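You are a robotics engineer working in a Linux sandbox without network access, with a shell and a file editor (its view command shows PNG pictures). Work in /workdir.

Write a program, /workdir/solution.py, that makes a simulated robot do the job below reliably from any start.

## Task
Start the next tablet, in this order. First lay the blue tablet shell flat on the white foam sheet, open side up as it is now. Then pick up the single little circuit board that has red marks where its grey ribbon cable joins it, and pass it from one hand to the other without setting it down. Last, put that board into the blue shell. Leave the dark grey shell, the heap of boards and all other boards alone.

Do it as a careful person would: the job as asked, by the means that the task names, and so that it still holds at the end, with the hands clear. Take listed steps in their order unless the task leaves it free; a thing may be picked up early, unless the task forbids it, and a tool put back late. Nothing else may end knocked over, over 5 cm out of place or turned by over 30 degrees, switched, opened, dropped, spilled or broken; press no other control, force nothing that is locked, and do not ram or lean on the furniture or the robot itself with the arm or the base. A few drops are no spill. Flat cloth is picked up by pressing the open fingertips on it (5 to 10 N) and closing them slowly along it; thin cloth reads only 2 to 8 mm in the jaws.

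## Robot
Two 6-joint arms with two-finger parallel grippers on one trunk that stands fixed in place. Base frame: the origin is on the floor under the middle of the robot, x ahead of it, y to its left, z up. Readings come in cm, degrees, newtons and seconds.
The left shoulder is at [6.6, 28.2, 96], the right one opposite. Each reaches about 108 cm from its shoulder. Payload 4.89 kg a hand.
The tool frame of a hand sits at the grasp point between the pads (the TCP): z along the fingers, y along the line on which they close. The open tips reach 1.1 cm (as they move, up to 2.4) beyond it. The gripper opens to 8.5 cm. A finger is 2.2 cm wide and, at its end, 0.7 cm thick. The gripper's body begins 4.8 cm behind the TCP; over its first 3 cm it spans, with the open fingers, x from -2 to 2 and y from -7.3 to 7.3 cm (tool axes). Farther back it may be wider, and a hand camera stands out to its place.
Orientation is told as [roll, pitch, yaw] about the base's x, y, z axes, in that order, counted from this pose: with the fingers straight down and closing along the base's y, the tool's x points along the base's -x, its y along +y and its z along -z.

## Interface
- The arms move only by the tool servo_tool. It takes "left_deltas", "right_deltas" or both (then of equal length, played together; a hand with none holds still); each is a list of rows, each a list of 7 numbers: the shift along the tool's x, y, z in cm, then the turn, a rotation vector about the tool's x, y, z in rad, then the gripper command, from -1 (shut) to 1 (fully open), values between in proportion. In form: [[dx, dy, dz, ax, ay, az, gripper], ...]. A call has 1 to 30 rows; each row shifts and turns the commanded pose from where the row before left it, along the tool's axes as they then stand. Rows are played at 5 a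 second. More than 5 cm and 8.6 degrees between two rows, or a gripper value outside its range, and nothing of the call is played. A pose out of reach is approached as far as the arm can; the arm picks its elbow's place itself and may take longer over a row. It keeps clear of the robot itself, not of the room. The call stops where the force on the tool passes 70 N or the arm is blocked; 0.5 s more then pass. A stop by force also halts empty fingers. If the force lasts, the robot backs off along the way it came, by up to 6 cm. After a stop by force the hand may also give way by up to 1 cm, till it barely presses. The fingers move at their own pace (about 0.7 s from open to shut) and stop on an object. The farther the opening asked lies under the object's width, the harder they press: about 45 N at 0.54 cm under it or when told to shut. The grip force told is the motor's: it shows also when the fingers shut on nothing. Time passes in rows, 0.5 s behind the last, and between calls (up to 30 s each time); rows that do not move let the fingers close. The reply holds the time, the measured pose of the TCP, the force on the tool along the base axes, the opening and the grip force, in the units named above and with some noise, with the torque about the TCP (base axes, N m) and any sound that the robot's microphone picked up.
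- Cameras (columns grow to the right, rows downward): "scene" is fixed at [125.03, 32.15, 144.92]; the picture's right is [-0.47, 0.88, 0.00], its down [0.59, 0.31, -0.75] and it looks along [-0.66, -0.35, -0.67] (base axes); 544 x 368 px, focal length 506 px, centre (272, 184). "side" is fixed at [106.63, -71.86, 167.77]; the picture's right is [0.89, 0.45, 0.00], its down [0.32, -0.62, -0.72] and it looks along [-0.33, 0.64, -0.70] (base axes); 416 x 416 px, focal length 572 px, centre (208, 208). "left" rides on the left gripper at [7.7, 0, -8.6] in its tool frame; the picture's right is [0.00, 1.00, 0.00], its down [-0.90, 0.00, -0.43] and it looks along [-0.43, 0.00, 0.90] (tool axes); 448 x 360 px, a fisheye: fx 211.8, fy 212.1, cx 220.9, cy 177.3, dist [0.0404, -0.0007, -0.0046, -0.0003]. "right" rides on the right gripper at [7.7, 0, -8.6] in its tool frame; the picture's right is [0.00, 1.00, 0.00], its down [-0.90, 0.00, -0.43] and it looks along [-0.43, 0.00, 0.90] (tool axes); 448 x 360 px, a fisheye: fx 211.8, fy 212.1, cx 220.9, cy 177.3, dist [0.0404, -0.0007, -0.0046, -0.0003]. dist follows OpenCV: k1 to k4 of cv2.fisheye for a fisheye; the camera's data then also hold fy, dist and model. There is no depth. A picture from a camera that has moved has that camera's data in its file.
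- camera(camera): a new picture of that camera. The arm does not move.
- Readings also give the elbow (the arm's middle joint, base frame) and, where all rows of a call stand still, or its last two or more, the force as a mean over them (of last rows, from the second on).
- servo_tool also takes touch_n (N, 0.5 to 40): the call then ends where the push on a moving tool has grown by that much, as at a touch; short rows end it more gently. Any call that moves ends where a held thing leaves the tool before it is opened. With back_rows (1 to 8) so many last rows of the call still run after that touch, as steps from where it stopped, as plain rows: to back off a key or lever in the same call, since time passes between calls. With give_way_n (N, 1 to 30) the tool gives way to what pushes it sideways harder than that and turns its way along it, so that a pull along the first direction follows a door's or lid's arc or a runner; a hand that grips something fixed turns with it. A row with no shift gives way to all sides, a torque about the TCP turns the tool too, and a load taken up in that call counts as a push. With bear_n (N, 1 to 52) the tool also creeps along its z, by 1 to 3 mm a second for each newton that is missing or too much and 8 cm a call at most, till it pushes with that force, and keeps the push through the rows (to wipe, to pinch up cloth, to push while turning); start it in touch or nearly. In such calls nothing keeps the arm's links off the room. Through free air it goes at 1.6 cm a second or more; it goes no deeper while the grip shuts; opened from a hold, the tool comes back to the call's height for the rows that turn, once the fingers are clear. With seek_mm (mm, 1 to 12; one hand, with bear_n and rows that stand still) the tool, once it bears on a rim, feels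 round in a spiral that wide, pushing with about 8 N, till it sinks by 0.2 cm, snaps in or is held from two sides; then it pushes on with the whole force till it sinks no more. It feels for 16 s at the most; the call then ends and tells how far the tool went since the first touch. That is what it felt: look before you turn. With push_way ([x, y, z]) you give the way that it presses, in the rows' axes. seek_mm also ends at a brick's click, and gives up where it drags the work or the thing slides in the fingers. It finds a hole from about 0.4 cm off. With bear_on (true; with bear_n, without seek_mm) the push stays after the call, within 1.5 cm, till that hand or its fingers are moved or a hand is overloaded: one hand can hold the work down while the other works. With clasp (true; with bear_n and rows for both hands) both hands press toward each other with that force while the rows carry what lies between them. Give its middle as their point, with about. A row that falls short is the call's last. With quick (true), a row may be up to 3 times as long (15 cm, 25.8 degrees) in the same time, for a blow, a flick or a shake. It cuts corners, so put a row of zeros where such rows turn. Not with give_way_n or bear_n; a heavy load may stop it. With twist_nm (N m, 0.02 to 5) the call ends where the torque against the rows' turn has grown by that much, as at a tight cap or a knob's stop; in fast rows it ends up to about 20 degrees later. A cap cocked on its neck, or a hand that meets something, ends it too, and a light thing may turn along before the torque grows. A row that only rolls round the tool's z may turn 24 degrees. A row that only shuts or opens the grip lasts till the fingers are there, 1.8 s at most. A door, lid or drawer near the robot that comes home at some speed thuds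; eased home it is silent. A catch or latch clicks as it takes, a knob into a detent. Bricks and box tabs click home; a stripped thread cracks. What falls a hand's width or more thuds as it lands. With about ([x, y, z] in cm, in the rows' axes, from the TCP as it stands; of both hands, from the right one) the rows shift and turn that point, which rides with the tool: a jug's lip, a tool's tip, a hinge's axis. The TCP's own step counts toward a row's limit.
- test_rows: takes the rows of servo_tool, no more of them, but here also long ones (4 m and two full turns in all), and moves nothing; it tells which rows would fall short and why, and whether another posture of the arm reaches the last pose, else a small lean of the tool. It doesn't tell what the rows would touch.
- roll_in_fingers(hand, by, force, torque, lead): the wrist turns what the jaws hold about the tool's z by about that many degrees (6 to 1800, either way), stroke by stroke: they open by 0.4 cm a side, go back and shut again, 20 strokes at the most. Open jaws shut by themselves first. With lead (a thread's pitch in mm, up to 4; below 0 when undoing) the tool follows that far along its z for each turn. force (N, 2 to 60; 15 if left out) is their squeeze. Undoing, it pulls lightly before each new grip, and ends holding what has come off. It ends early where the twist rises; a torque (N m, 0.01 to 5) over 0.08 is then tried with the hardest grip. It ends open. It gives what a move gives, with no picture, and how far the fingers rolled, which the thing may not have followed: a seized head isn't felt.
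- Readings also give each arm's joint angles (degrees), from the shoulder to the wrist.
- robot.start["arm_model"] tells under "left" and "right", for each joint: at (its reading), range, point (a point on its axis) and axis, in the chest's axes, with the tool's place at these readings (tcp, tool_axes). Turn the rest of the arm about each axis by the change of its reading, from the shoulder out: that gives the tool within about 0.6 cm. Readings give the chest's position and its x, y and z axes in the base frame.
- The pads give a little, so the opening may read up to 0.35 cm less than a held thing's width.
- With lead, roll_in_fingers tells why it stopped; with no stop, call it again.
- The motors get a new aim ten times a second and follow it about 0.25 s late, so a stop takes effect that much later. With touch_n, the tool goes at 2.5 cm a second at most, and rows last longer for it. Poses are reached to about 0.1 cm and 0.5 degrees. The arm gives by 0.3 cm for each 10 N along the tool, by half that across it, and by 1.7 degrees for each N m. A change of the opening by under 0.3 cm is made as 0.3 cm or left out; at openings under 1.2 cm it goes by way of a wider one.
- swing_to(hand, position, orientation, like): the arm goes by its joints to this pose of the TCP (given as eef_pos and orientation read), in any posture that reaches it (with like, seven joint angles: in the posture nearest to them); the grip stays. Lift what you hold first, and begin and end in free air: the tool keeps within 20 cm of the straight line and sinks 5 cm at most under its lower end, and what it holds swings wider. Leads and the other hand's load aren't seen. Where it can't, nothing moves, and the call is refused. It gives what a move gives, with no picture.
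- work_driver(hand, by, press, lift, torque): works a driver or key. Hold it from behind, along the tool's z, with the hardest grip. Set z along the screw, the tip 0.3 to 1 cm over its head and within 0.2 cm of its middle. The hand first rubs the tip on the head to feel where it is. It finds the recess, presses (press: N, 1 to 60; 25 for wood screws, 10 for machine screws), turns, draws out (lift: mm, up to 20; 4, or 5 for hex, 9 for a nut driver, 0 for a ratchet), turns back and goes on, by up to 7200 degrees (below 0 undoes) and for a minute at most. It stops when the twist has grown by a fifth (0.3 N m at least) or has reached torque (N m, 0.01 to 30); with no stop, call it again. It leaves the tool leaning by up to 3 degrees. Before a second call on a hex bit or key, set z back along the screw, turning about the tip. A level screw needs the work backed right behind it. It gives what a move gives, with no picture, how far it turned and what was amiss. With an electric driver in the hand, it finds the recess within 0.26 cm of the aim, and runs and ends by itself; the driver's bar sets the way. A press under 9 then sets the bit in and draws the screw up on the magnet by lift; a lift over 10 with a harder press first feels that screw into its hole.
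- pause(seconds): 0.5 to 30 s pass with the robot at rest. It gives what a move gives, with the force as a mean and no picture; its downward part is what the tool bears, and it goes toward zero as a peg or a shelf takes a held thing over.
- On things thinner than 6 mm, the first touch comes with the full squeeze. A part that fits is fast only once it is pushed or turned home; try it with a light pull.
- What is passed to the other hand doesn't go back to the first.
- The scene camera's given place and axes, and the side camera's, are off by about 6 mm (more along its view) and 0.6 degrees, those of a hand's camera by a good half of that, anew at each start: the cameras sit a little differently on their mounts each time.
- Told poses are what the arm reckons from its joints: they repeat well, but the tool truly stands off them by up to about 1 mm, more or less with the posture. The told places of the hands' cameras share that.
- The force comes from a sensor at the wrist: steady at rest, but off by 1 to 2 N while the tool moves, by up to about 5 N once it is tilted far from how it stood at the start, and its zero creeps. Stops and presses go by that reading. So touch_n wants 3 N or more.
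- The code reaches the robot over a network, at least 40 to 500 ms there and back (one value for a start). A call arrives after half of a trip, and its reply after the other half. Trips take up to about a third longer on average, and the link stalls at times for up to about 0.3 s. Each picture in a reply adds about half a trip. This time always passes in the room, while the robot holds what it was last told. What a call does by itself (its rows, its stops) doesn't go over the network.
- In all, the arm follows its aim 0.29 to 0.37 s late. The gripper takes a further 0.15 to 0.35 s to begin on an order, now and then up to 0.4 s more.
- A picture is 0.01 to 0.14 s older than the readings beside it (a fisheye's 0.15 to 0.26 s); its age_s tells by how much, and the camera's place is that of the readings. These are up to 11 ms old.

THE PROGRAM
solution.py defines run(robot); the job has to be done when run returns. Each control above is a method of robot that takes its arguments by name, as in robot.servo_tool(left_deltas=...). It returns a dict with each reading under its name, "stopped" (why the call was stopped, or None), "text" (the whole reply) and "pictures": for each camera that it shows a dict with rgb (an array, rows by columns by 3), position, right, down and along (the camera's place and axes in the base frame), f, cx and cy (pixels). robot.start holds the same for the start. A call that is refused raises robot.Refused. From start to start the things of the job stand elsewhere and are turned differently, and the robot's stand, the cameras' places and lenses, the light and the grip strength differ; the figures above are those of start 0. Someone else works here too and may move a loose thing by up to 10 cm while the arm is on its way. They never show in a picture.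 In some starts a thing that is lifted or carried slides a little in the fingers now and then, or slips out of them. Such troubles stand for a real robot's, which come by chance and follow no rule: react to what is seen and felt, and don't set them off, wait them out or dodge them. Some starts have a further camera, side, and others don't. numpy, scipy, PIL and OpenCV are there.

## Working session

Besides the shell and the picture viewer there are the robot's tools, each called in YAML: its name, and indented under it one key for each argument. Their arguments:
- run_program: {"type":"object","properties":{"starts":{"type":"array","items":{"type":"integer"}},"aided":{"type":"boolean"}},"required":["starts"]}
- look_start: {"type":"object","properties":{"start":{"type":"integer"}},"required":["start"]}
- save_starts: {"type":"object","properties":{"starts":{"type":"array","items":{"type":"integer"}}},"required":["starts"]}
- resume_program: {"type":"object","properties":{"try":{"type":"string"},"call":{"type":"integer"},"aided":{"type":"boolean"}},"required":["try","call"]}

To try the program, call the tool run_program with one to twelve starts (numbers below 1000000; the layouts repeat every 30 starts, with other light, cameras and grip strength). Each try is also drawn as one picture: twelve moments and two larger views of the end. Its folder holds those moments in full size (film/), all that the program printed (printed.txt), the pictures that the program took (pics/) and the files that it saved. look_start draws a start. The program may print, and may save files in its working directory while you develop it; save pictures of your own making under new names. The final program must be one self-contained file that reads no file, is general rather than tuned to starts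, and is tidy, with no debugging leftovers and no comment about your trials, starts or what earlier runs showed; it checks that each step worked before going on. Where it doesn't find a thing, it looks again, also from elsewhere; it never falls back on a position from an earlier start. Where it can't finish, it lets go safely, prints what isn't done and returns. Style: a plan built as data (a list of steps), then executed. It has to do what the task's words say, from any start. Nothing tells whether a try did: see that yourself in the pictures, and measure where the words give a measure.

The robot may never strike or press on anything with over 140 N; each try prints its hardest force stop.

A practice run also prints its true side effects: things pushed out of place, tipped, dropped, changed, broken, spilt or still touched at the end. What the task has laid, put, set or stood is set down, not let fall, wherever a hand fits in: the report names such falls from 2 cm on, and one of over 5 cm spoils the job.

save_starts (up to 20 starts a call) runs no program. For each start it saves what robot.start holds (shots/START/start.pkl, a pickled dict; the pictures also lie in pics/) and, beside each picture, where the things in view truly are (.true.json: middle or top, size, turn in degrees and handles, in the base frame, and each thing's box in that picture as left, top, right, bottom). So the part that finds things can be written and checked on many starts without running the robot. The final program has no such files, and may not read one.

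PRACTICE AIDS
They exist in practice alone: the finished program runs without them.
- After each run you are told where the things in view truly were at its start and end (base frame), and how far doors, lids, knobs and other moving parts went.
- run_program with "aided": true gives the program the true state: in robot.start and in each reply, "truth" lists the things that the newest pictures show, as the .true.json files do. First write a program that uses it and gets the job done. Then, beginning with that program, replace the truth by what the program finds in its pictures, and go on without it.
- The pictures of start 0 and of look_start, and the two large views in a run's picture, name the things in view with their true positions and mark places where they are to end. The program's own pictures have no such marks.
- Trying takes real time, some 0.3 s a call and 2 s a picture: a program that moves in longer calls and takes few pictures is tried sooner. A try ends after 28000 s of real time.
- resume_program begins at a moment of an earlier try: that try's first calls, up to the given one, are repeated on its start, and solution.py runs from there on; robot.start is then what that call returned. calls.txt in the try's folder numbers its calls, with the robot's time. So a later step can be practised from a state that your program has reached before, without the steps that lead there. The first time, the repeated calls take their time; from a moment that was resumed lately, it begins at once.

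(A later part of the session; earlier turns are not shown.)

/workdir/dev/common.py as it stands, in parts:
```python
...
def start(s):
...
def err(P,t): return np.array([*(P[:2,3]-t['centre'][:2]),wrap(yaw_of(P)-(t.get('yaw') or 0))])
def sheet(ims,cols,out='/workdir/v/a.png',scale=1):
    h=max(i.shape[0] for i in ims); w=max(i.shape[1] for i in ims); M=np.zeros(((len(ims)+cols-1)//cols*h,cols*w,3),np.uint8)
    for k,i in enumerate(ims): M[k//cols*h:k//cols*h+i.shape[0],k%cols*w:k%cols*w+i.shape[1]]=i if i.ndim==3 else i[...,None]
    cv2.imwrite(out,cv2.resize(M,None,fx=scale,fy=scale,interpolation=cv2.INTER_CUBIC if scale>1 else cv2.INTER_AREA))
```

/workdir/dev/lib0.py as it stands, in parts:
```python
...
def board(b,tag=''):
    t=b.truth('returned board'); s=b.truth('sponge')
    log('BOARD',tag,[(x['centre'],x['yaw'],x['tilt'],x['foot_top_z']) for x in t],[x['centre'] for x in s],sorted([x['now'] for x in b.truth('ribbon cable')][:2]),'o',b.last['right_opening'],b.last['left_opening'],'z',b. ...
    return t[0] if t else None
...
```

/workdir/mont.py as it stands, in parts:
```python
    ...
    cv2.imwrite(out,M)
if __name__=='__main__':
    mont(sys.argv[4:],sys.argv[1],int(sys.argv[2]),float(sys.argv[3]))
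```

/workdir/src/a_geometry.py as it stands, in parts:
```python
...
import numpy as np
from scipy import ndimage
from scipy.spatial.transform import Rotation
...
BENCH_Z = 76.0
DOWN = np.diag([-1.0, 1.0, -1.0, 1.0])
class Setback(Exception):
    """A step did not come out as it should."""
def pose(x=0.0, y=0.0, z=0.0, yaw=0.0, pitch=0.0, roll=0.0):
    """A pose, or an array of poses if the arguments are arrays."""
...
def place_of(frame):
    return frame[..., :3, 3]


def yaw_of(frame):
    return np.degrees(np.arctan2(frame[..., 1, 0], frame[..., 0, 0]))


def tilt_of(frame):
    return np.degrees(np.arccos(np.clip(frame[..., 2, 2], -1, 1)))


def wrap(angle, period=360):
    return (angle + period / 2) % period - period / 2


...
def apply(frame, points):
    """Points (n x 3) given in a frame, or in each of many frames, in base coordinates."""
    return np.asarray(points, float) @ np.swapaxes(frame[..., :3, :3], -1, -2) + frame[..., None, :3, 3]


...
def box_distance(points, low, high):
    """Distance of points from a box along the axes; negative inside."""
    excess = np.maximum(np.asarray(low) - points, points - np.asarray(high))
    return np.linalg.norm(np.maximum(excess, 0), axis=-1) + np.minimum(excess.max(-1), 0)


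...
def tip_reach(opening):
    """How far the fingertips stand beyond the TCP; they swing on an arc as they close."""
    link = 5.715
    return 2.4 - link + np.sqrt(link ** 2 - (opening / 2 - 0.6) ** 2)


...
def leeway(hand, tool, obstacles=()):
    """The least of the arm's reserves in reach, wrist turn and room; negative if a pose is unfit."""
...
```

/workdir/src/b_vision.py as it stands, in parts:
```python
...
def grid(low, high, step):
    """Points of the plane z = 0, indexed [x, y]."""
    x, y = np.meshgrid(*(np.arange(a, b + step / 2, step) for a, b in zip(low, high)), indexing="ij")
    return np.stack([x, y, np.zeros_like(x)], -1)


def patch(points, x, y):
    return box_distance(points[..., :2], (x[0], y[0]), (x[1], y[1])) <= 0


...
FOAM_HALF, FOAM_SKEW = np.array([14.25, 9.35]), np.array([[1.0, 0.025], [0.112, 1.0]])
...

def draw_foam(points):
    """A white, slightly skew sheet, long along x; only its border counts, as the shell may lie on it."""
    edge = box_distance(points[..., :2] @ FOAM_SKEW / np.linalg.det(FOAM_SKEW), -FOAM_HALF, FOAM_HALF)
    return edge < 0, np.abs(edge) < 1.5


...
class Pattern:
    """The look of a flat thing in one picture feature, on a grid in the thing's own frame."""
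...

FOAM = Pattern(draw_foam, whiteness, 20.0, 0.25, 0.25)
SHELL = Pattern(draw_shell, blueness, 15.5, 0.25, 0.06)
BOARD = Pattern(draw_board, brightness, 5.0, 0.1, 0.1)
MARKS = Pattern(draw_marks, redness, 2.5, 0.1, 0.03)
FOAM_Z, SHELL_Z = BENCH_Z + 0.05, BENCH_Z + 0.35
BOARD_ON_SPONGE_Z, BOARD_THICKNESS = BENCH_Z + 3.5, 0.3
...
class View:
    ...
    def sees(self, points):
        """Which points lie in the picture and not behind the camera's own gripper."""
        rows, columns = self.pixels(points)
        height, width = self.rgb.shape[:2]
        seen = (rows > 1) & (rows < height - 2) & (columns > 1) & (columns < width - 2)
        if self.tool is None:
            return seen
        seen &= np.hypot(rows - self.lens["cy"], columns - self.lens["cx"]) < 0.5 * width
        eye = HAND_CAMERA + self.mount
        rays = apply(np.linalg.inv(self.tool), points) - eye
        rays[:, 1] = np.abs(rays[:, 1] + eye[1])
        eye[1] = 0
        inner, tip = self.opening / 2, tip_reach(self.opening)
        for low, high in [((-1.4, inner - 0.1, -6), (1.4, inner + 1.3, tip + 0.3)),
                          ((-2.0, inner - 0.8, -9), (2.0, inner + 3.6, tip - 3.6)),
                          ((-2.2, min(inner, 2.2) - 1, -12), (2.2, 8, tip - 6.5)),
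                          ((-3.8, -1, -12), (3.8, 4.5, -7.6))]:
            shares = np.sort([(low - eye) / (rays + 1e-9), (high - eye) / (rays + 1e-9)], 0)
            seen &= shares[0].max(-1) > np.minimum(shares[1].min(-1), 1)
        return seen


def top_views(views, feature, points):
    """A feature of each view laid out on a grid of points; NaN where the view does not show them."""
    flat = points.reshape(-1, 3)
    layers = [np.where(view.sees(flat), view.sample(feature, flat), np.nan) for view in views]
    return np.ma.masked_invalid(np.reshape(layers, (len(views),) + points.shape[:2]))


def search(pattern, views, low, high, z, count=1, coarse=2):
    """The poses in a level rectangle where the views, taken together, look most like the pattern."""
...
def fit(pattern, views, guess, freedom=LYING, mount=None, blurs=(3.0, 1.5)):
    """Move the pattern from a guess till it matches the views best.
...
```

View /workdir/v/a.png

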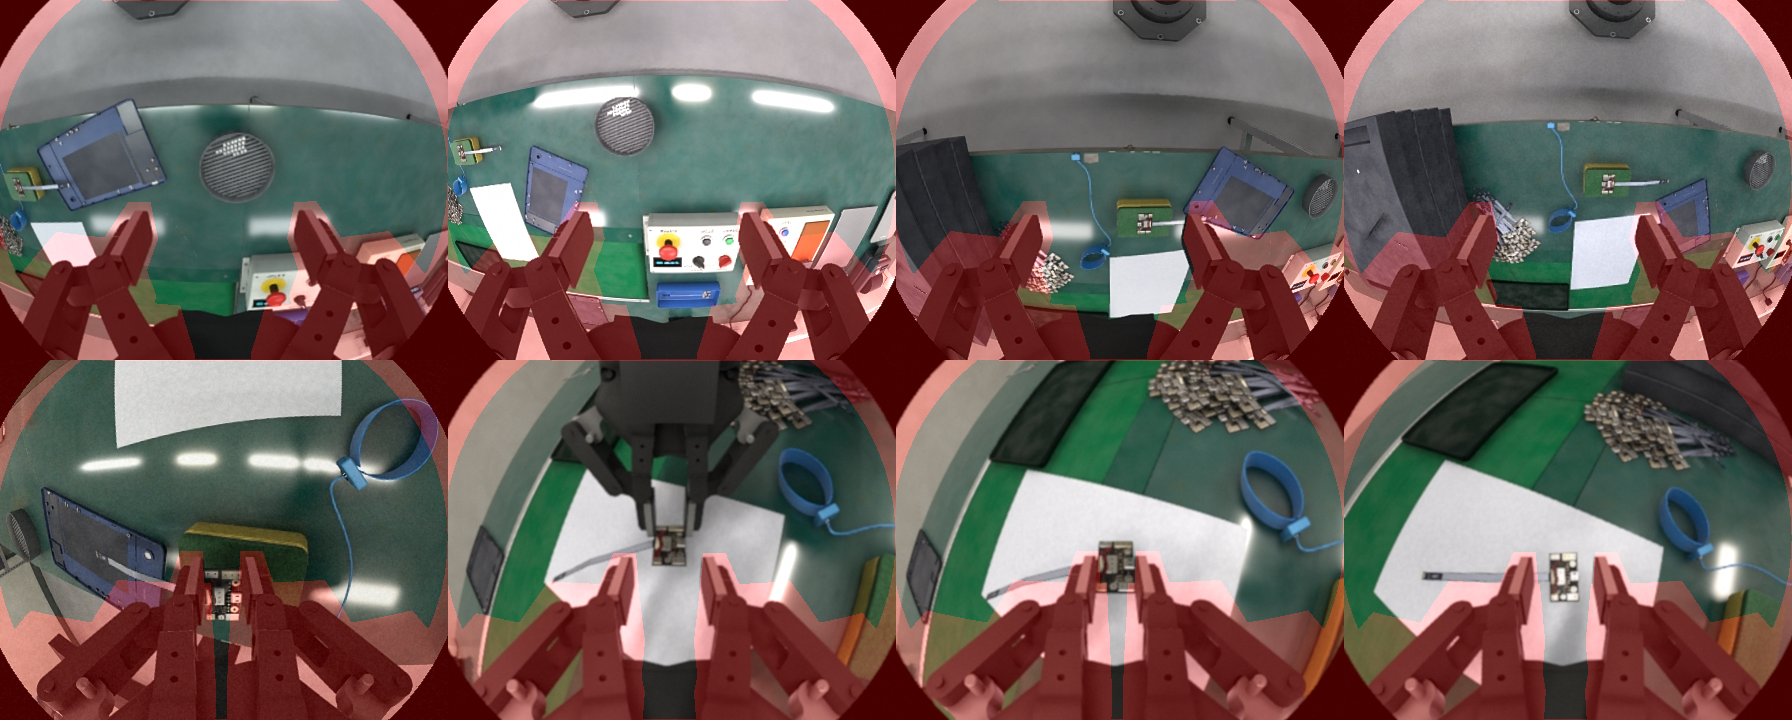

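```bash
cd /workdir; python3 - <<'EOF'
import re
f='src/b_vision.py'; s=open(f).read()
s=s.replace('''    """A white, slightly skew sheet, long along x; only its border counts, as the shell may lie on it."""
    edge = box_distance(points[..., :2] @ FOAM_SKEW / np.linalg.det(FOAM_SKEW), -FOAM_HALF, FOAM_HALF)
    return edge < 0, np.abs(edge) < 1.5
''','''    """A white sheet, long along x."""
    edge = foam_distance(points)
    return edge < 0, edge < 1.5


def draw_foam_border(points):
    """What still shows of the sheet when the shell lies on it."""
    edge = foam_distance(points)
    return edge < 0, np.abs(edge) < 1.0
''')
s=s.replace('''def draw_foam(points):''','''def foam_distance(points):
    """Distance from the slightly skew outline of the foam, in its own frame; negative inside."""
    return box_distance(points[..., :2] @ FOAM_SKEW, -FOAM_HALF, FOAM_HALF)


def draw_foam(points):''')
s=s.replace('''FOAM = Pattern(draw_foam, whiteness, 20.0, 0.25, 0.25)
''','''FOAM = Pattern(draw_foam, whiteness, 20.0, 0.25, 0.25)
FOAM_BORDER = Pattern(draw_foam_border, whiteness, 20.0, 0.25, 0.25)
''')
s=s.replace("((-2.0, inner - 0.8, -9), (2.0, inner + 3.6, tip - 3.6))","((-2.0, inner - 0.1, -9), (2.0, inner + 3.6, tip - 4.0))")
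s=s.replace("((-2.2, min(inner, 2.2) - 1, -12), (2.2, 8, tip - 6.5))","((-2.2, min(inner, 2.0) - 0.1, -12), (2.2, 8, tip - 6.8))")
s=s.replace("((-3.8, -1, -12), (3.8, 4.5, -7.6))","((-3.5, -1, -12), (3.5, 4.5, -6.2))").replace("< 0.5 * width","< 0.51 * width")
open(f,'w').write(s)
EOF
cat > dev/t_vis.py <<'EOF'
exec(open('/workdir/dev/common.py').read())
ims=[]
for s in range(30):
    st,V,T=start(s); V.pop('side') if s%2 else 0; v=list(V.values())
    f=fit(FOAM,v,search(FOAM,v,(75,-30),(120,20),FOAM_Z)[0])
    sh=fit(SHELL,v,search(SHELL,v,(50,-25),(110,35),SHELL_Z)[0])
    e=err(f.pose,T['foam sheet']); e[2]=wrap(e[2],180)
    out=[]
    for c in V:
        t0=time.time(); cs=search(BOARD,[V[c]],(55,-30),(100,25),BOARD_ON_SPONGE_Z,count=4,coarse=2)
        fs=sorted([fit(BOARD,[V[c]],g) for g in cs],key=lambda x:-x.score)
        k=[i for i,g in enumerate(cs) if np.abs(err(g,T['returned board'])/[2,2,20]).max()<1]
        out.append('%s %s %.2f/%.2f %s'%(c,k,fs[0].score,fs[1].score,np.abs(err(fs[0].pose,T['returned board'])/[2,2,20]).max()<1))
    print(s,'foam',e,round(f.score,2),'shell',np.abs(err(sh.pose,T['tablet shell'])).max().round(1),round(sh.score,2),out,round(time.time()-t0,1))
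    pts=grid((45,-40),(120,50),0.5)+[0,0,BENCH_Z]
    g=top_views(v,greenness,pts)
    m=np.ma.median(g,0).filled(-1); mx=g.max(0).filled(-1)
    ims+=[np.clip((m+.1)*350,0,255).astype(np.uint8)[::-1,::-1],np.clip((mx+.1)*350,0,255).astype(np.uint8)[::-1,::-1]]
sheet(ims,10)
EOF
python3 dev/t_vis.py
```

```text
0 foam [-0.38  0.78  0.56] 0.9 shell 1.1 0.83 ['scene [0] 0.86/0.52 True', 'right [0] 0.85/0.48 True', 'left [1] 0.56/0.56 True', 'side [0] 0.93/0.47 True'] 0.3
1 foam [-0.61 -0.67  1.21] 0.9 shell 0.9 0.86 ['scene [0] 0.87/0.48 True', 'right [0] 0.86/0.42 True', 'left [0] 0.54/0.36 True'] 0.4
2 foam [-0.28  0.15  0.27] 0.8 shell 0.2 0.77 ['scene [0] 0.88/0.43 True', 'right [0] 0.88/0.41 True', 'left [] 0.56/0.41 False', 'side [0] 0.95/0.46 True'] 0.3
3 foam [ 0.28  0.   -0.06] 0.95 shell 0.5 0.88 ['scene [0] 0.93/0.54 True', 'right [0] 0.86/0.55 True', 'left [0] 0.81/0.46 True'] 0.4
4 foam [-0.55  0.1   0.99] 0.9 shell 0.4 0.84 ['scene [0] 0.92/0.42 True', 'right [0] 0.90/0.47 True', 'left [0] 0.71/0.53 True', 'side [0] 0.91/0.51 True'] 0.3
5 foam [-0.47 -0.39 -3.43] 0.76 shell 1.0 0.75 ['scene [0] 0.84/0.54 True', 'right [0] 0.86/0.55 True', 'left [] 0.52/0.45 False'] 0.4
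6 foam [-2.5  -1.81  0.09] 0.67 shell 1.1 0.76 ['scene [] 0.79/0.54 False', 'right [0] 0.86/0.53 True', 'left [0] 0.62/0.51 True', 'side [0] 0.92/0.47 True'] 0.3
7 foam [ 0.2  -0.86  2.01] 0.82 shell 0.3 0.82 ['scene [0] 0.90/0.47 True', 'right [0] 0.91/0.38 True', 'left [] 0.51/0.38 False'] 0.4
8 foam [-0.88 -0.82  0.27] 0.92 shell 0.9 0.87 ['scene [0] 0.75/0.51 True', 'right [0] 0.88/0.52 True', 'left [0] 0.68/0.58 True', 'side [0] 0.92/0.44 True'] 0.3
9 foam [-0.01  0.38  1.15] 0.88 shell 0.4 0.87 ['scene [0] 0.84/0.51 True', 'right [0] 0.87/0.55 True', 'left [0] 0.72/0.49 True'] 0.4
10 foam [-0.54 -0.39  0.31] 0.85 shell 1.1 0.89 ['scene [0] 0.94/0.57 True', 'right [0] 0.91/0.51 True', 'left [0] 0.75/0.49 True', 'side [0] 0.85/0.60 True'] 0.2
11 foam [ 0.74 -0.02  0.01] 0.8 shell 0.2 0.87 ['scene [0] 0.93/0.44 True', 'right [0] 0.88/0.39 True', 'left [1] 0.64/0.56 True'] 0.3
12 foam [-0.3  -0.62  0.97] 0.84 shell 0.6 0.87 ['scene [0] 0.92/0.46 True', 'right [0] 0.88/0.41 True', 'left [0] 0.74/0.55 True', 'side [0] 0.92/0.46 True'] 0.2
13 foam [-0.34 -0.11 -0.31] 0.87 shell 0.2 0.86 ['scene [0] 0.84/0.55 True', 'right [0] 0.88/0.49 True', 'left [1] 0.56/0.55 False'] 0.4
14 foam [-0.1  -0.34  0.43] 0.87 shell 1.1 0.79 ['scene [0] 0.89/0.57 True', 'right [0] 0.90/0.50 True', 'left [0] 0.84/0.50 True', 'side [0] 0.92/0.52 True'] 0.3
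15 foam [-0.61 -0.41 -0.41] 0.92 shell 0.6 0.88 ['scene [0] 0.90/0.49 True', 'right [0] 0.84/0.49 True', 'left [2] 0.54/0.54 False'] 0.4
16 foam [-0.49 -0.76  2.75] 0.73 shell 0.5 0.81 ['scene [0] 0.87/0.60 True', 'right [0] 0.84/0.54 True', 'left [1] 0.53/0.53 True', 'side [0] 0.95/0.42 True'] 0.3
17 foam [-0.64 -0.29  0.69] 0.88 shell 0.5 0.91 ['scene [0] 0.92/0.50 True', 'right [0] 0.86/0.53 True', 'left [0] 0.72/0.53 True'] 0.4
18 foam [-0.68 -0.23  0.27] 0.92 shell 0.4 0.9 ['scene [0] 0.87/0.50 True', 'right [0] 0.86/0.40 True', 'left [0] 0.81/0.40 True', 'side [0] 0.90/0.51 True'] 0.3
19 foam [-0.42 -0.5   1.  ] 0.94 shell 1.0 0.92 ['scene [0] 0.82/0.57 True', 'right [0] 0.89/0.53 True', 'left [0] 0.71/0.54 True'] 0.4
20 foam [-0.64  0.28  1.39] 0.7 shell 0.8 0.78 ['scene [0] 0.95/0.43 True', 'right [0] 0.86/0.52 True', 'left [0] 0.64/0.58 True', 'side [0] 0.89/0.50 True'] 0.3
21 foam [-0.56 -0.97 -1.15] 0.7 shell 0.7 0.73 ['scene [0] 0.93/0.48 True', 'right [0] 0.90/0.45 True', 'left [1] 0.57/0.54 True'] 0.4
22 foam [-0.56 -0.26 -0.22] 0.8 shell 0.3 0.78 ['scene [0] 0.91/0.44 True', 'right [0] 0.85/0.43 True', 'left [0] 0.69/0.54 True', 'side [0] 0.73/0.51 True'] 0.3
23 foam [-0.91 -0.42  0.41] 0.81 shell 0.6 0.89 ['scene [0] 0.94/0.58 True', 'right [0] 0.88/0.53 True', 'left [0] 0.82/0.41 True'] 0.4
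24 foam [-0.3  -0.34  0.49] 0.93 shell 0.5 0.85 ['scene [0] 0.93/0.47 True', 'right [0] 0.88/0.53 True', 'left [0] 0.75/0.39 True', 'side [0] 0.91/0.47 True'] 0.3
25 foam [-0.1  -0.    0.57] 0.83 shell 0.2 0.81 ['scene [0] 0.91/0.45 True', 'right [0] 0.89/0.40 True', 'left [] 0.54/0.50 False'] 0.4
26 foam [0.05 0.15 0.83] 0.87 shell 0.9 0.83 ['scene [0] 0.87/0.47 True', 'right [0] 0.79/0.50 True', 'left [1] 0.55/0.53 False', 'side [0] 0.92/0.48 True'] 0.3
27 foam [-0.44  0.04  0.33] 0.81 shell 0.7 0.89 ['scene [0] 0.92/0.49 True', 'right [0] 0.89/0.49 True', 'left [] 0.55/0.53 False'] 0.4
28 foam [-0.18  0.18  1.14] 0.93 shell 1.2 0.87 ['scene [0] 0.83/0.59 True', 'right [0] 0.84/0.43 True', 'left [] 0.46/0.40 False', 'side [0] 0.91/0.47 True'] 0.3
29 foam [-0.74 -0.23 -0.01] 0.89 shell 0.3 0.76 ['scene [0] 0.93/0.48 True', 'right [0] 0.88/0.52 True', 'left [0] 0.76/0.52 True'] 0.5
```

View /workdir/v/a.png

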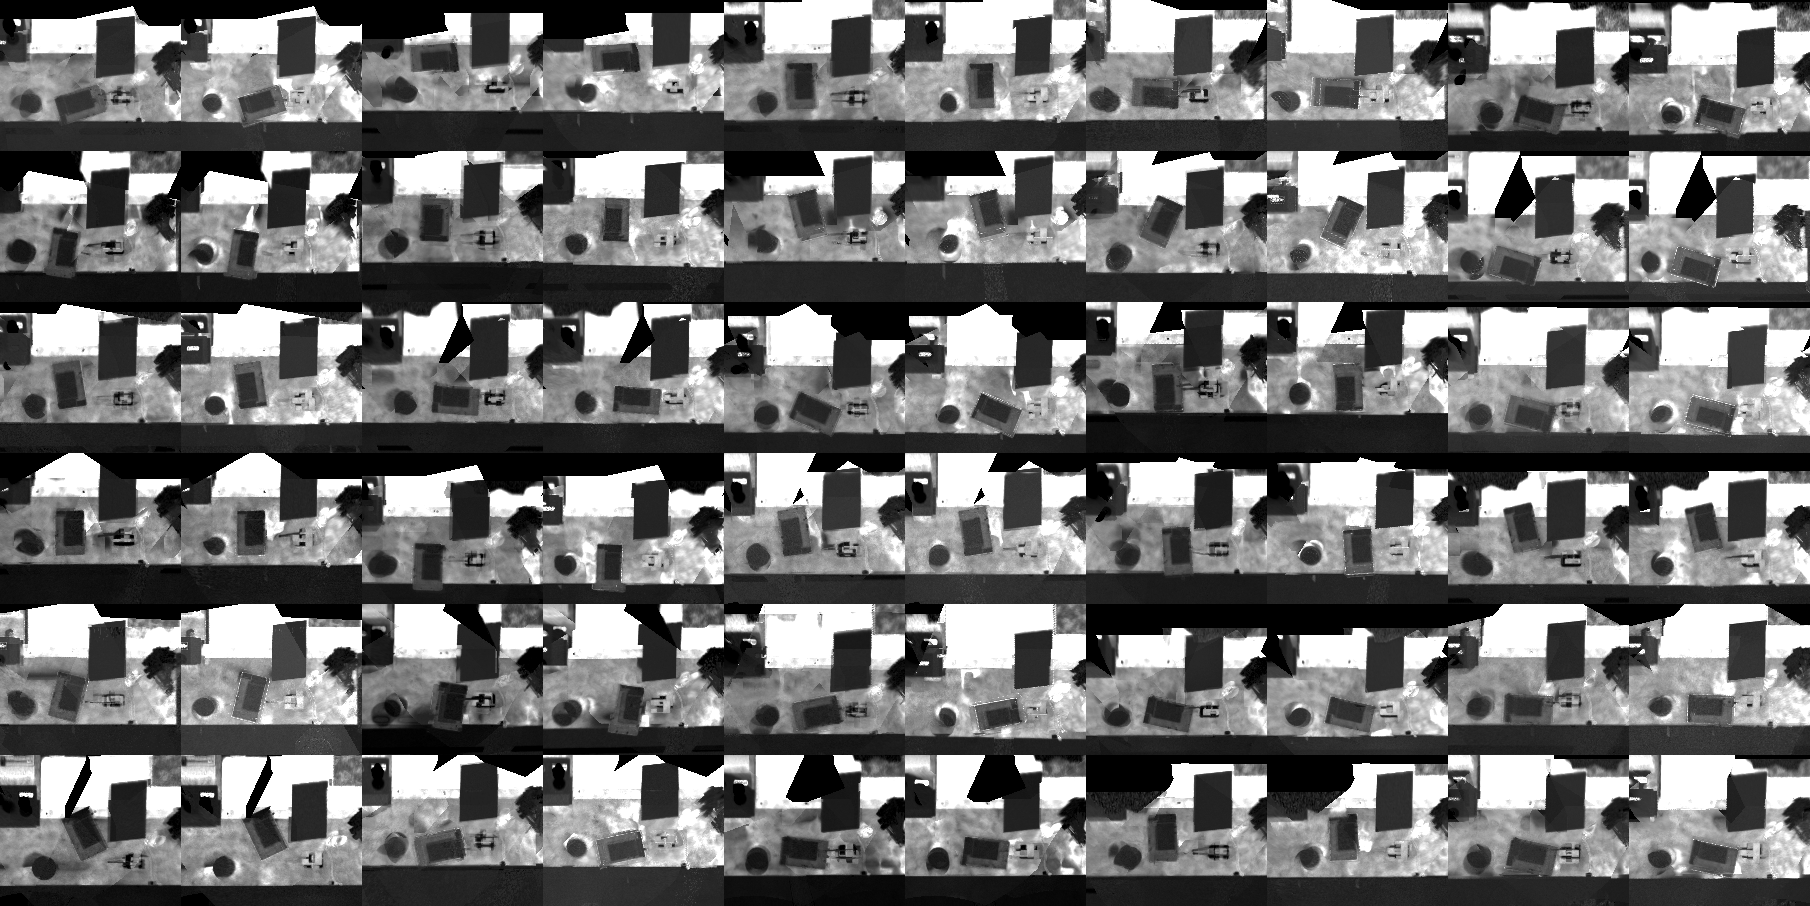

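```bash
cd /workdir
grep -v "^mv" runs/006_start2/log.txt | cut -c1-220 | head -60; python3 - <<'EOF'
exec(open('/workdir/dev/common.py').read())
EOF
```

```text
RES 7.2 -8 touch z 78.89 shut 0.0 79.08 3.7 lifted 0.0 26.8 0 [76.0, 76.7]
RES 7.2 -6 touch z 78.48 shut 0.43 78.49 0.8 lifted 0.43 30.5 2 [78.5, 79.7]
RES 7.2 -4 touch z 78.51 shut 0.4 78.5 0.4 lifted 0.43 30.6 2 [78.6, 79.8]
RES 7.2 -2 touch z 78.52 shut 0.4 78.52 0.7 lifted 0.43 30.9 1 [78.6, 79.8]
RES 7.2 0 touch z 78.82 shut 0.2 78.85 0.2 lifted 0.0 27.4 0 [76.0, 76.7]
RES 7.2 2 touch z 78.83 shut 0.0 79.07 5.3 lifted 0.0 27.0 0 [76.0, 76.7]
RES 7.2 4 touch z 78.73 shut 0.43 78.74 0.4 lifted 0.0 27.5 0 [76.0, 76.7]
RES 7.2 6 touch z 78.75 shut 0.4 78.76 0.5 lifted 0.0 27.3 0 [76.0, 76.7]
RES 7.2 8 touch z 78.7 shut 0.4 78.7 0.5 lifted 0.43 30.9 4 [77.9, 79.8]
RES 4 11.7 touch z 78.82 shut 0.2 78.84 1.4 lifted 0.0 28.0 0 [76.0, 76.7]
RES 2 11.7 touch z 78.83 shut 0.2 78.87 0.7 lifted 0.2 27.3 7 [76.0, 79.7]
RES 0 11.7 touch z 78.52 shut 0.2 78.53 0.4 lifted 0.2 27.6 5 [77.0, 79.8]
RES -2 11.7 touch z 78.84 shut 0.2 78.86 1.0 lifted 0.0 27.2 0 [76.0, 76.7]
RES -4 11.7 touch z 78.75 shut 0.2 78.74 0.4 lifted 0.2 27.7 7 [76.0, 79.8]
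RES -7.2 8 touch z 78.83 shut 0.0 79.08 4.5 lifted 0.0 27.0 0 [76.0, 76.7]
RES -7.2 6 touch z 78.81 shut 0.0 79.05 6.7 lifted 0.0 27.1 0 [76.0, 76.7]
RES -7.2 4 touch z 78.51 shut 0.43 78.52 0.5 lifted 0.43 30.4 2 [78.5, 79.7]
RES -7.2 2 touch z 78.51 shut 0.43 78.52 0.0 lifted 0.43 30.5 2 [78.5, 79.7]
RES -7.2 0 touch z 78.49 shut 0.2 78.5 0.7 lifted 0.2 27.9 2 [78.3, 79.8]
RES -7.2 -2 touch z 78.71 shut 0.4 78.73 0.3 lifted 0.0 27.4 0 [76.0, 76.7]
RES -7.2 -4 touch z 78.71 shut 0.4 78.73 0.5 lifted 0.2 27.6 8 [76.8, 79.8]
RES -7.2 -6 touch z 78.74 shut 0.43 78.75 0.3 lifted 0.0 27.5 0 [76.0, 76.7]
RES -7.2 -8 touch z 78.5 shut 0.56 78.51 0.6 lifted 0.0 27.3 0 [76.0, 76.7]
RES -4 -11.7 touch z 78.83 shut 0.2 78.83 0.2 lifted 0.2 27.6 7 [76.0, 79.8]
RES -2 -11.7 touch z 78.83 shut 0.0 79.06 4.2 lifted 0.0 27.1 0 [76.0, 76.7]
RES 0 -11.7 touch z 78.48 shut 0.2 78.49 0.0 lifted 0.2 27.8 4 [77.4, 79.7]
RES 2 -11.7 touch z 78.88 shut 0.2 78.89 0.5 lifted 0.0 27.5 0 [76.0, 76.7]
RES 4 -11.7 touch z 78.49 shut 0.2 78.51 1.0 lifted 0.2 27.9 3 [77.7, 79.8]
```

```bash
cd /workdir; sed -i 's/^from scipy import ndimage$/from scipy import ndimage, sparse\nfrom scipy.sparse.csgraph import dijkstra/' src/a_geometry.py
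cat > src/c_planner.py <<'EOF'
# ---------------------------------------------------------------- the shell's way to the foam

WORK_AREA = (50.0, -35.0), (120.0, 45.0)
BENCH_DEPTH = 37.0
SHELL_FLOOR = 0.1
SHELL_OUTLINE = np.array([(x, y, 0) for x in np.linspace(-1, 1, 11) * SHELL_HALF[0]
                          for y in np.linspace(-1, 1, 17) * SHELL_HALF[1]
                          if abs(x) == SHELL_HALF[0] or abs(y) == SHELL_HALF[1]])
# Stretches of the shell's wall that are free of bosses: x, y, the wall's direction, and how little they are liked.
WALL_SPOTS = [(7.2, -2.8, 90, 0), (7.2, -5.5, 90, 4), (-7.2, 1.0, 90, 6), (-7.2, 3.2, 90, 4),
              (0.0, -11.7, 0, 10), (4.0, -11.7, 0, 14), (0.0, 11.7, 0, 30)]
Pinch = namedtuple("Pinch", "hand spot tool cost")
Leg = namedtuple("Leg", "pinch path")


def fingers_on(point, yaw, lean, opening):
    """The tool pose whose lowest fingertip corners flank a point; it leans across the closing line."""
    corner = pose(1.1 * np.sign(lean), 0, tip_reach(opening))
    return pose(*point, yaw, -lean) @ DOWN @ np.linalg.inv(corner)


PINCHES = [Pinch(hand, spot, fingers_on((x, y, BENCH_Z + SHELL_FLOOR - SHELL_Z), along + flip, lean, 2.0),
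                 20 + dislike + abs(lean) ** 2 / 40)
           for hand in SIDE for spot, (x, y, along, dislike) in enumerate(WALL_SPOTS)
           for flip in (0, 180) for lean in (0, -12, 12, -24, 24)]


def shell_poses(states):
    return pose(states[..., 0], states[..., 1], SHELL_Z, states[..., 2])


class Bench:
    """Where the bench is free, as the pictures show it."""

    STEP = 0.5

    def __init__(self, views, foam, shell, board):
        self.foam, self.board = foam, board
        points = grid(*WORK_AREA, self.STEP) + [0, 0, BENCH_Z]
        in_foam, in_shell, in_board = (apply(np.linalg.inv(frame), points) for frame in (foam, shell, board))
        on_foam = foam_distance(in_foam)
        on_shell = box_distance(in_shell[..., :2], -SHELL_HALF, SHELL_HALF)
        # Glare moves with the viewpoint, so it is enough that one view shows the bench's green.
        green = top_views(views, greenness, points).max(0)
        blue = np.ma.median(top_views(views, blueness, points), 0)
        white = np.ma.median(green[(on_foam < -1) & (on_shell > 1)])
        bare = ((green > white + 0.2) & (blue < np.ma.median(blue) + 0.25)).filled(False)
        self.edge = points[np.argmax(bare.mean(1) > 0.35), 0, 0]
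        free = (bare | (on_foam < 1.5) | (on_shell < 1.5) | (points[..., 0] < self.edge + 2)
                | (self.ribbon_distance(points) < 2))
        clutter = ndimage.binary_opening(~free, iterations=2)
        if board[2, 3] > BENCH_Z + 2:
            clutter |= patch(in_board, (-4.5, 4.5), (-3, 3))
        clutter[:, [0, -1]] = clutter[-1] = True
        self.clutter = self.STEP * (ndimage.distance_transform_edt(~clutter) - ndimage.distance_transform_edt(clutter))

    def clutter_distance(self, points):
        cells = np.moveaxis((points[..., :2] - WORK_AREA[0]) / self.STEP, -1, 0)
        return ndimage.map_coordinates(self.clutter, cells, order=1, mode="nearest")

    def ribbon_distance(self, points):
        return box_distance(apply(np.linalg.inv(self.board), points)[..., :2], (0, -0.5), (RIBBON_TIP, 0.5))

    def foam_distance(self, points):
        return foam_distance(apply(np.linalg.inv(self.foam), points))

    def gaps(self, shells):
        """How far the shell, in each of these poses, is from clutter, from the ribbon and from the foam."""
        outline = apply(shells, SHELL_OUTLINE)
        return [measure(outline).min(-1) for measure in (self.clutter_distance, self.ribbon_distance, self.foam_distance)]

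    def effort(self, shells):
        """The cost of moving the shell through these poses."""
        clutter, ribbon, foam = self.gaps(shells)
        under_ribbon = np.clip(3 - ribbon, 0, 1)
        return (1 + 2 * np.maximum(3 - clutter, 0) ** 2 + 2 * np.maximum(self.edge + 7 - shells[..., 0, 3], 0) ** 2
                + under_ribbon * (2 + 15 * np.clip(2.5 - foam, 0, 4)))

    def can_hold(self, pinch, shells, obstacles):
        spot = apply(shells, [[*WALL_SPOTS[pinch.spot][:2], 0]])[..., 0, :]
        return ((leeway(pinch.hand, shells @ pinch.tool, obstacles) > 0)
                & (self.clutter_distance(spot) > 2) & (self.ribbon_distance(spot) > 3))

    def pinch_cost(self, pinch, shells):
        """Fingers have to land on the bench; on the foam they would drag it along."""
        spot = apply(shells, [[*WALL_SPOTS[pinch.spot][:2], 0]])[..., 0, :]
        depth = spot[..., 0] - self.edge
        return np.where(depth > 2.5, pinch.cost + 100 * (depth > BENCH_DEPTH - 2) + 300 * (self.foam_distance(spot) < 2), np.inf)


def plan_leg(bench, shell, obstacles, mishaps):
    """The first carry of the cheapest series of carries that gets the shell onto the foam.

    The search runs over a lattice of shell poses, with one layer for each pinch and one for the shell at rest.
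    """
    pitch = np.array([2.0, 2.0, 15.0])
    now = np.array([*place_of(shell)[:2], yaw_of(shell)])
    low = np.array([min(bench.edge + 4, now[0]), min(bench.foam[1, 3] - 4, now[1])])
    high = np.array([max(bench.foam[0, 3], now[0]) + 5, max(bench.foam[1, 3] + 32, now[1] + 5)])
    start = np.append(np.ceil((now[:2] - low) / pitch[:2]), 0).astype(int)
    shape = (*((high - low) // pitch[:2] + 2).astype(int), 24)
    states = now + pitch * (np.moveaxis(np.indices(shape), 0, -1) - start)
    start, goals = tuple(start), []
    for turn in (90, -90):
        goal = np.array([*place_of(bench.foam)[:2], yaw_of(bench.foam) + turn])
        cell = tuple(np.round((goal - now) / pitch + start).astype(int) % shape)
        cell = cell if cell != start else (cell[0] + 1, *cell[1:])
        states[cell] = goal
        goals.append(cell)

    shells = shell_poses(states)
    effort = bench.effort(shells)
    clutter, ribbon, foam = bench.gaps(shells)
    passable = effort < 60 + effort[start]
    restful = (clutter > 3) & (ribbon > 4) & (foam > 2.5) & (states[..., 0] > bench.edge + 11)
    restful &= states[..., 0] < bench.edge + BENCH_DEPTH - 6
    restful[start] = True
    cells = np.arange(effort.size).reshape(shape)
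    links = []
    for layer, pinch in enumerate(PINCHES, 1):
        held = np.zeros(shape, bool)
        held[passable] = bench.can_hold(pinch, shells[passable], obstacles)
        nodes = cells + layer * cells.size
        for axis in range(3):
            both = held & np.roll(held, -1, axis)
            if axis < 2:
                np.moveaxis(both, axis, 0)[-1] = False
            links.append((nodes[both], np.roll(nodes, -1, axis)[both], (effort + np.roll(effort, -1, axis))[both] / 2))
        cost = np.full(shape, np.inf)
        cost[held & restful] = bench.pinch_cost(pinch, shells[held & restful]) + 25 * mishaps.count(pinch.spot)
        for goal in goals:
            cost[goal] = pinch.cost if held[goal] else np.inf
        links.append((nodes[cost < np.inf], cells[cost < np.inf], cost[cost < np.inf]))

    first, second, costs = map(np.concatenate, zip(*links))
    graph = sparse.csr_matrix((costs, (first, second)), shape=((len(PINCHES) + 1) * cells.size,) * 2)
    total, onward, _ = dijkstra(graph, directed=False, indices=[cells[goal] for goal in goals],
                                return_predecessors=True, min_only=True)
    if not np.isfinite(total[cells[start]]):
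        raise Setback("no way for the shell to the foam")
    nodes = [onward[cells[start]]]
    while onward[nodes[-1]] >= cells.size:
        nodes.append(onward[nodes[-1]])
    pinch = PINCHES[nodes[0] // cells.size - 1]
    path = states.reshape(-1, 3)[np.array(nodes) % cells.size]
    path[:, 2] = np.degrees(np.unwrap(np.radians(path[:, 2])))
    return Leg(pinch, straighten(bench, pinch, path, obstacles))


def straighten(bench, pinch, path, obstacles):
    """Pull a path taut wherever that does not make it worse."""
    for turn in range(80 if len(path) > 3 else 0):
        inner = np.arange(1 + turn % 2, len(path) - 1, 2)
        taut = (path[inner - 1] + path[inner + 1]) / 2
        better = bench.effort(shell_poses(taut)) <= np.maximum(bench.effort(shell_poses(path[inner])), 1.2)
        better &= bench.can_hold(pinch, shell_poses(taut), obstacles)
        path[inner[better]] = taut[better]
    return path


def equipment(foam):
    """Boxes around the station's tall fixtures, the tray stack and the control desk, measured from the foam."""
    origin = [*place_of(foam)[:2], BENCH_Z]
    return [np.add(box, origin) for box in (((-46, -75, 0), (-2, -33, 22)), ((-14, 42, 0), (30, 90, 14)))]


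EOF
cat > dev/t_plan.py <<'EOF'
exec(open('/workdir/dev/common.py').read())
def draw(bench,legs,sc=3.2):
    im=np.where(bench.clutter<0,90,235).astype(np.uint8); im=cv2.cvtColor(cv2.resize(im[::-1,::-1],None,fx=sc/2,fy=sc/2),cv2.COLOR_GRAY2BGR)
    px=lambda P:np.int32(np.stack([(45-P[...,1])*sc,(120-P[...,0])*sc],-1))
    box=lambda F,h:px(apply(F,[(h[0],h[1],0),(-h[0],h[1],0),(-h[0],-h[1],0),(h[0],-h[1],0)]))
    cv2.polylines(im,[box(bench.foam,FOAM_HALF)],True,(0,160,0)); cv2.polylines(im,[px(apply(bench.board,[(0,0,0),(14.5,0,0)]))],False,(0,0,255),2)
    cv2.polylines(im,[px(np.array([[bench.edge,-35],[bench.edge,45]]))],False,(0,0,0))
    for l in legs:
        col=(200,80,0) if l.pinch.hand=='left' else (160,0,200)
        S=shell_poses(l.path)
        for F in list(S[::3])+[S[-1]]: cv2.polylines(im,[box(F,SHELL_HALF)],True,col)
        cv2.polylines(im,[px(place_of(S@l.pinch.tool))],False,(0,0,0),2)
    return im
if __name__=='__main__':
  ims=[]
  for s in range(30):
    st,V,T=start(s); v=list(V.values()); t=T['tablet shell']
    foam=pose(*T['foam sheet']['centre']); shell=pose(*t['centre'][:2],SHELL_Z,t['yaw']); board=pose(*T['returned board']['centre'],90)
    b=Bench(v,foam,shell,board); legs=[]; t0=time.time(); out=[]
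    for k in range(4):
        try: l=plan_leg(b,shell,equipment(foam),[])
        except Setback as e: out.append(str(e)); break
        legs.append(l); S=shell_poses(l.path); shell=S[-1]; g=b.gaps(S)
        out.append('%s spot%d lean%.0f n%d eff%.0f clut%.1f lowfoam%.1f'%(l.pinch.hand,l.pinch.spot,180-tilt_of(l.pinch.tool),len(l.path),b.effort(S).max(),g[0].min(),np.where(g[1]<2,g[2],99).min()))
        if np.linalg.norm(place_of(shell)[:2]-place_of(foam)[:2])<.1: break
    print(s,'edge',b.edge-board[0,3],out,round(time.time()-t0,1),flush=True); ims.append(draw(b,legs)); cv2.putText(ims[-1],str(s),(5,215),0,.6,(0,0,0))
  sheet(ims,6)
EOF
/usr/bin/time -v python3 dev/t_plan.py 2>&1 | grep -v "^\s[A-LN-Z]"
```

```text
bash: line 275: /usr/bin/time: No such file or directory
```

```bash
cd /workdir; python3 dev/t_plan.py 2>&1
```

```text
0 edge -12.5 ['right spot4 lean0 n35 eff3 clut3.2 lowfoam2.8'] 2.3
1 edge -12.5 ['left spot3 lean0 n8 eff1 clut4.1 lowfoam99.0', 'right spot1 lean12 n19 eff1 clut5.0 lowfoam99.0'] 4.5
2 edge -12.0 ['right spot3 lean0 n24 eff1 clut5.2 lowfoam99.0'] 2.3
3 edge -11.5 ['right spot0 lean12 n36 eff11 clut3.4 lowfoam1.9'] 2.3
4 edge -13.0 ['right spot0 lean0 n35 eff3 clut3.0 lowfoam2.5'] 2.3
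5 edge -12.5 ['right spot3 lean12 n27 eff1 clut4.1 lowfoam99.0'] 2.1
6 edge -14.0 ['right spot1 lean12 n20 eff1 clut5.2 lowfoam99.0'] 2.3
7 edge -12.5 ['right spot6 lean0 n20 eff40 clut-1.4 lowfoam4.6'] 2.1
8 edge -13.0 ['right spot3 lean12 n20 eff1 clut5.1 lowfoam99.0'] 2.1
9 edge -12.0 ['right spot0 lean0 n33 eff3 clut3.1 lowfoam8.5'] 2.2
10 edge -12.5 ['right spot0 lean12 n23 eff1 clut4.1 lowfoam99.0'] 2.0
11 edge -12.0 ['right spot3 lean0 n34 eff3 clut2.7 lowfoam3.6'] 2.3
12 edge -12.5 ['right spot0 lean24 n36 eff38 clut-1.3 lowfoam6.8'] 2.0
13 edge -12.5 ['right spot1 lean12 n28 eff23 clut3.6 lowfoam1.1'] 2.4
14 edge -12.5 ['right spot0 lean0 n37 eff4 clut2.1 lowfoam6.6'] 2.3
15 edge -12.5 ['right spot3 lean24 n24 eff1 clut4.6 lowfoam99.0'] 2.1
16 edge -12.0 ['right spot3 lean0 n27 eff3 clut3.9 lowfoam3.6'] 2.2
17 edge -12.5 ['right spot0 lean12 n22 eff1 clut3.1 lowfoam99.0'] 2.1
18 edge -11.5 ['left spot0 lean0 n9 eff10 clut5.5 lowfoam2.0', 'right spot3 lean0 n21 eff1 clut3.6 lowfoam99.0'] 4.3
19 edge -12.5 ['right spot3 lean0 n17 eff1 clut4.7 lowfoam99.0'] 2.1
20 edge -11.5 ['right spot3 lean12 n30 eff32 clut1.6 lowfoam0.6'] 2.5
21 edge -12.5 ['right spot3 lean12 n33 eff18 clut3.1 lowfoam1.5'] 2.6
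22 edge -13.5 ['right spot0 lean0 n36 eff10 clut3.0 lowfoam2.0'] 2.5
23 edge -13.0 ['right spot3 lean0 n34 eff3 clut3.1 lowfoam5.2'] 2.2
24 edge -12.0 ['right spot3 lean12 n35 eff6 clut1.7 lowfoam7.2'] 2.3
25 edge -12.0 ['right spot3 lean0 n20 eff1 clut5.8 lowfoam99.0'] 1.9
26 edge -12.5 ['right spot1 lean12 n36 eff3 clut3.0 lowfoam3.2'] 2.1
27 edge -12.0 ['right spot0 lean12 n35 eff4 clut2.2 lowfoam2.7'] 2.2
28 edge -12.5 ['right spot3 lean0 n27 eff1 clut3.1 lowfoam99.0'] 1.9
29 edge -13.0 ['right spot0 lean12 n36 eff6 clut1.8 lowfoam2.5'] 2.6
```

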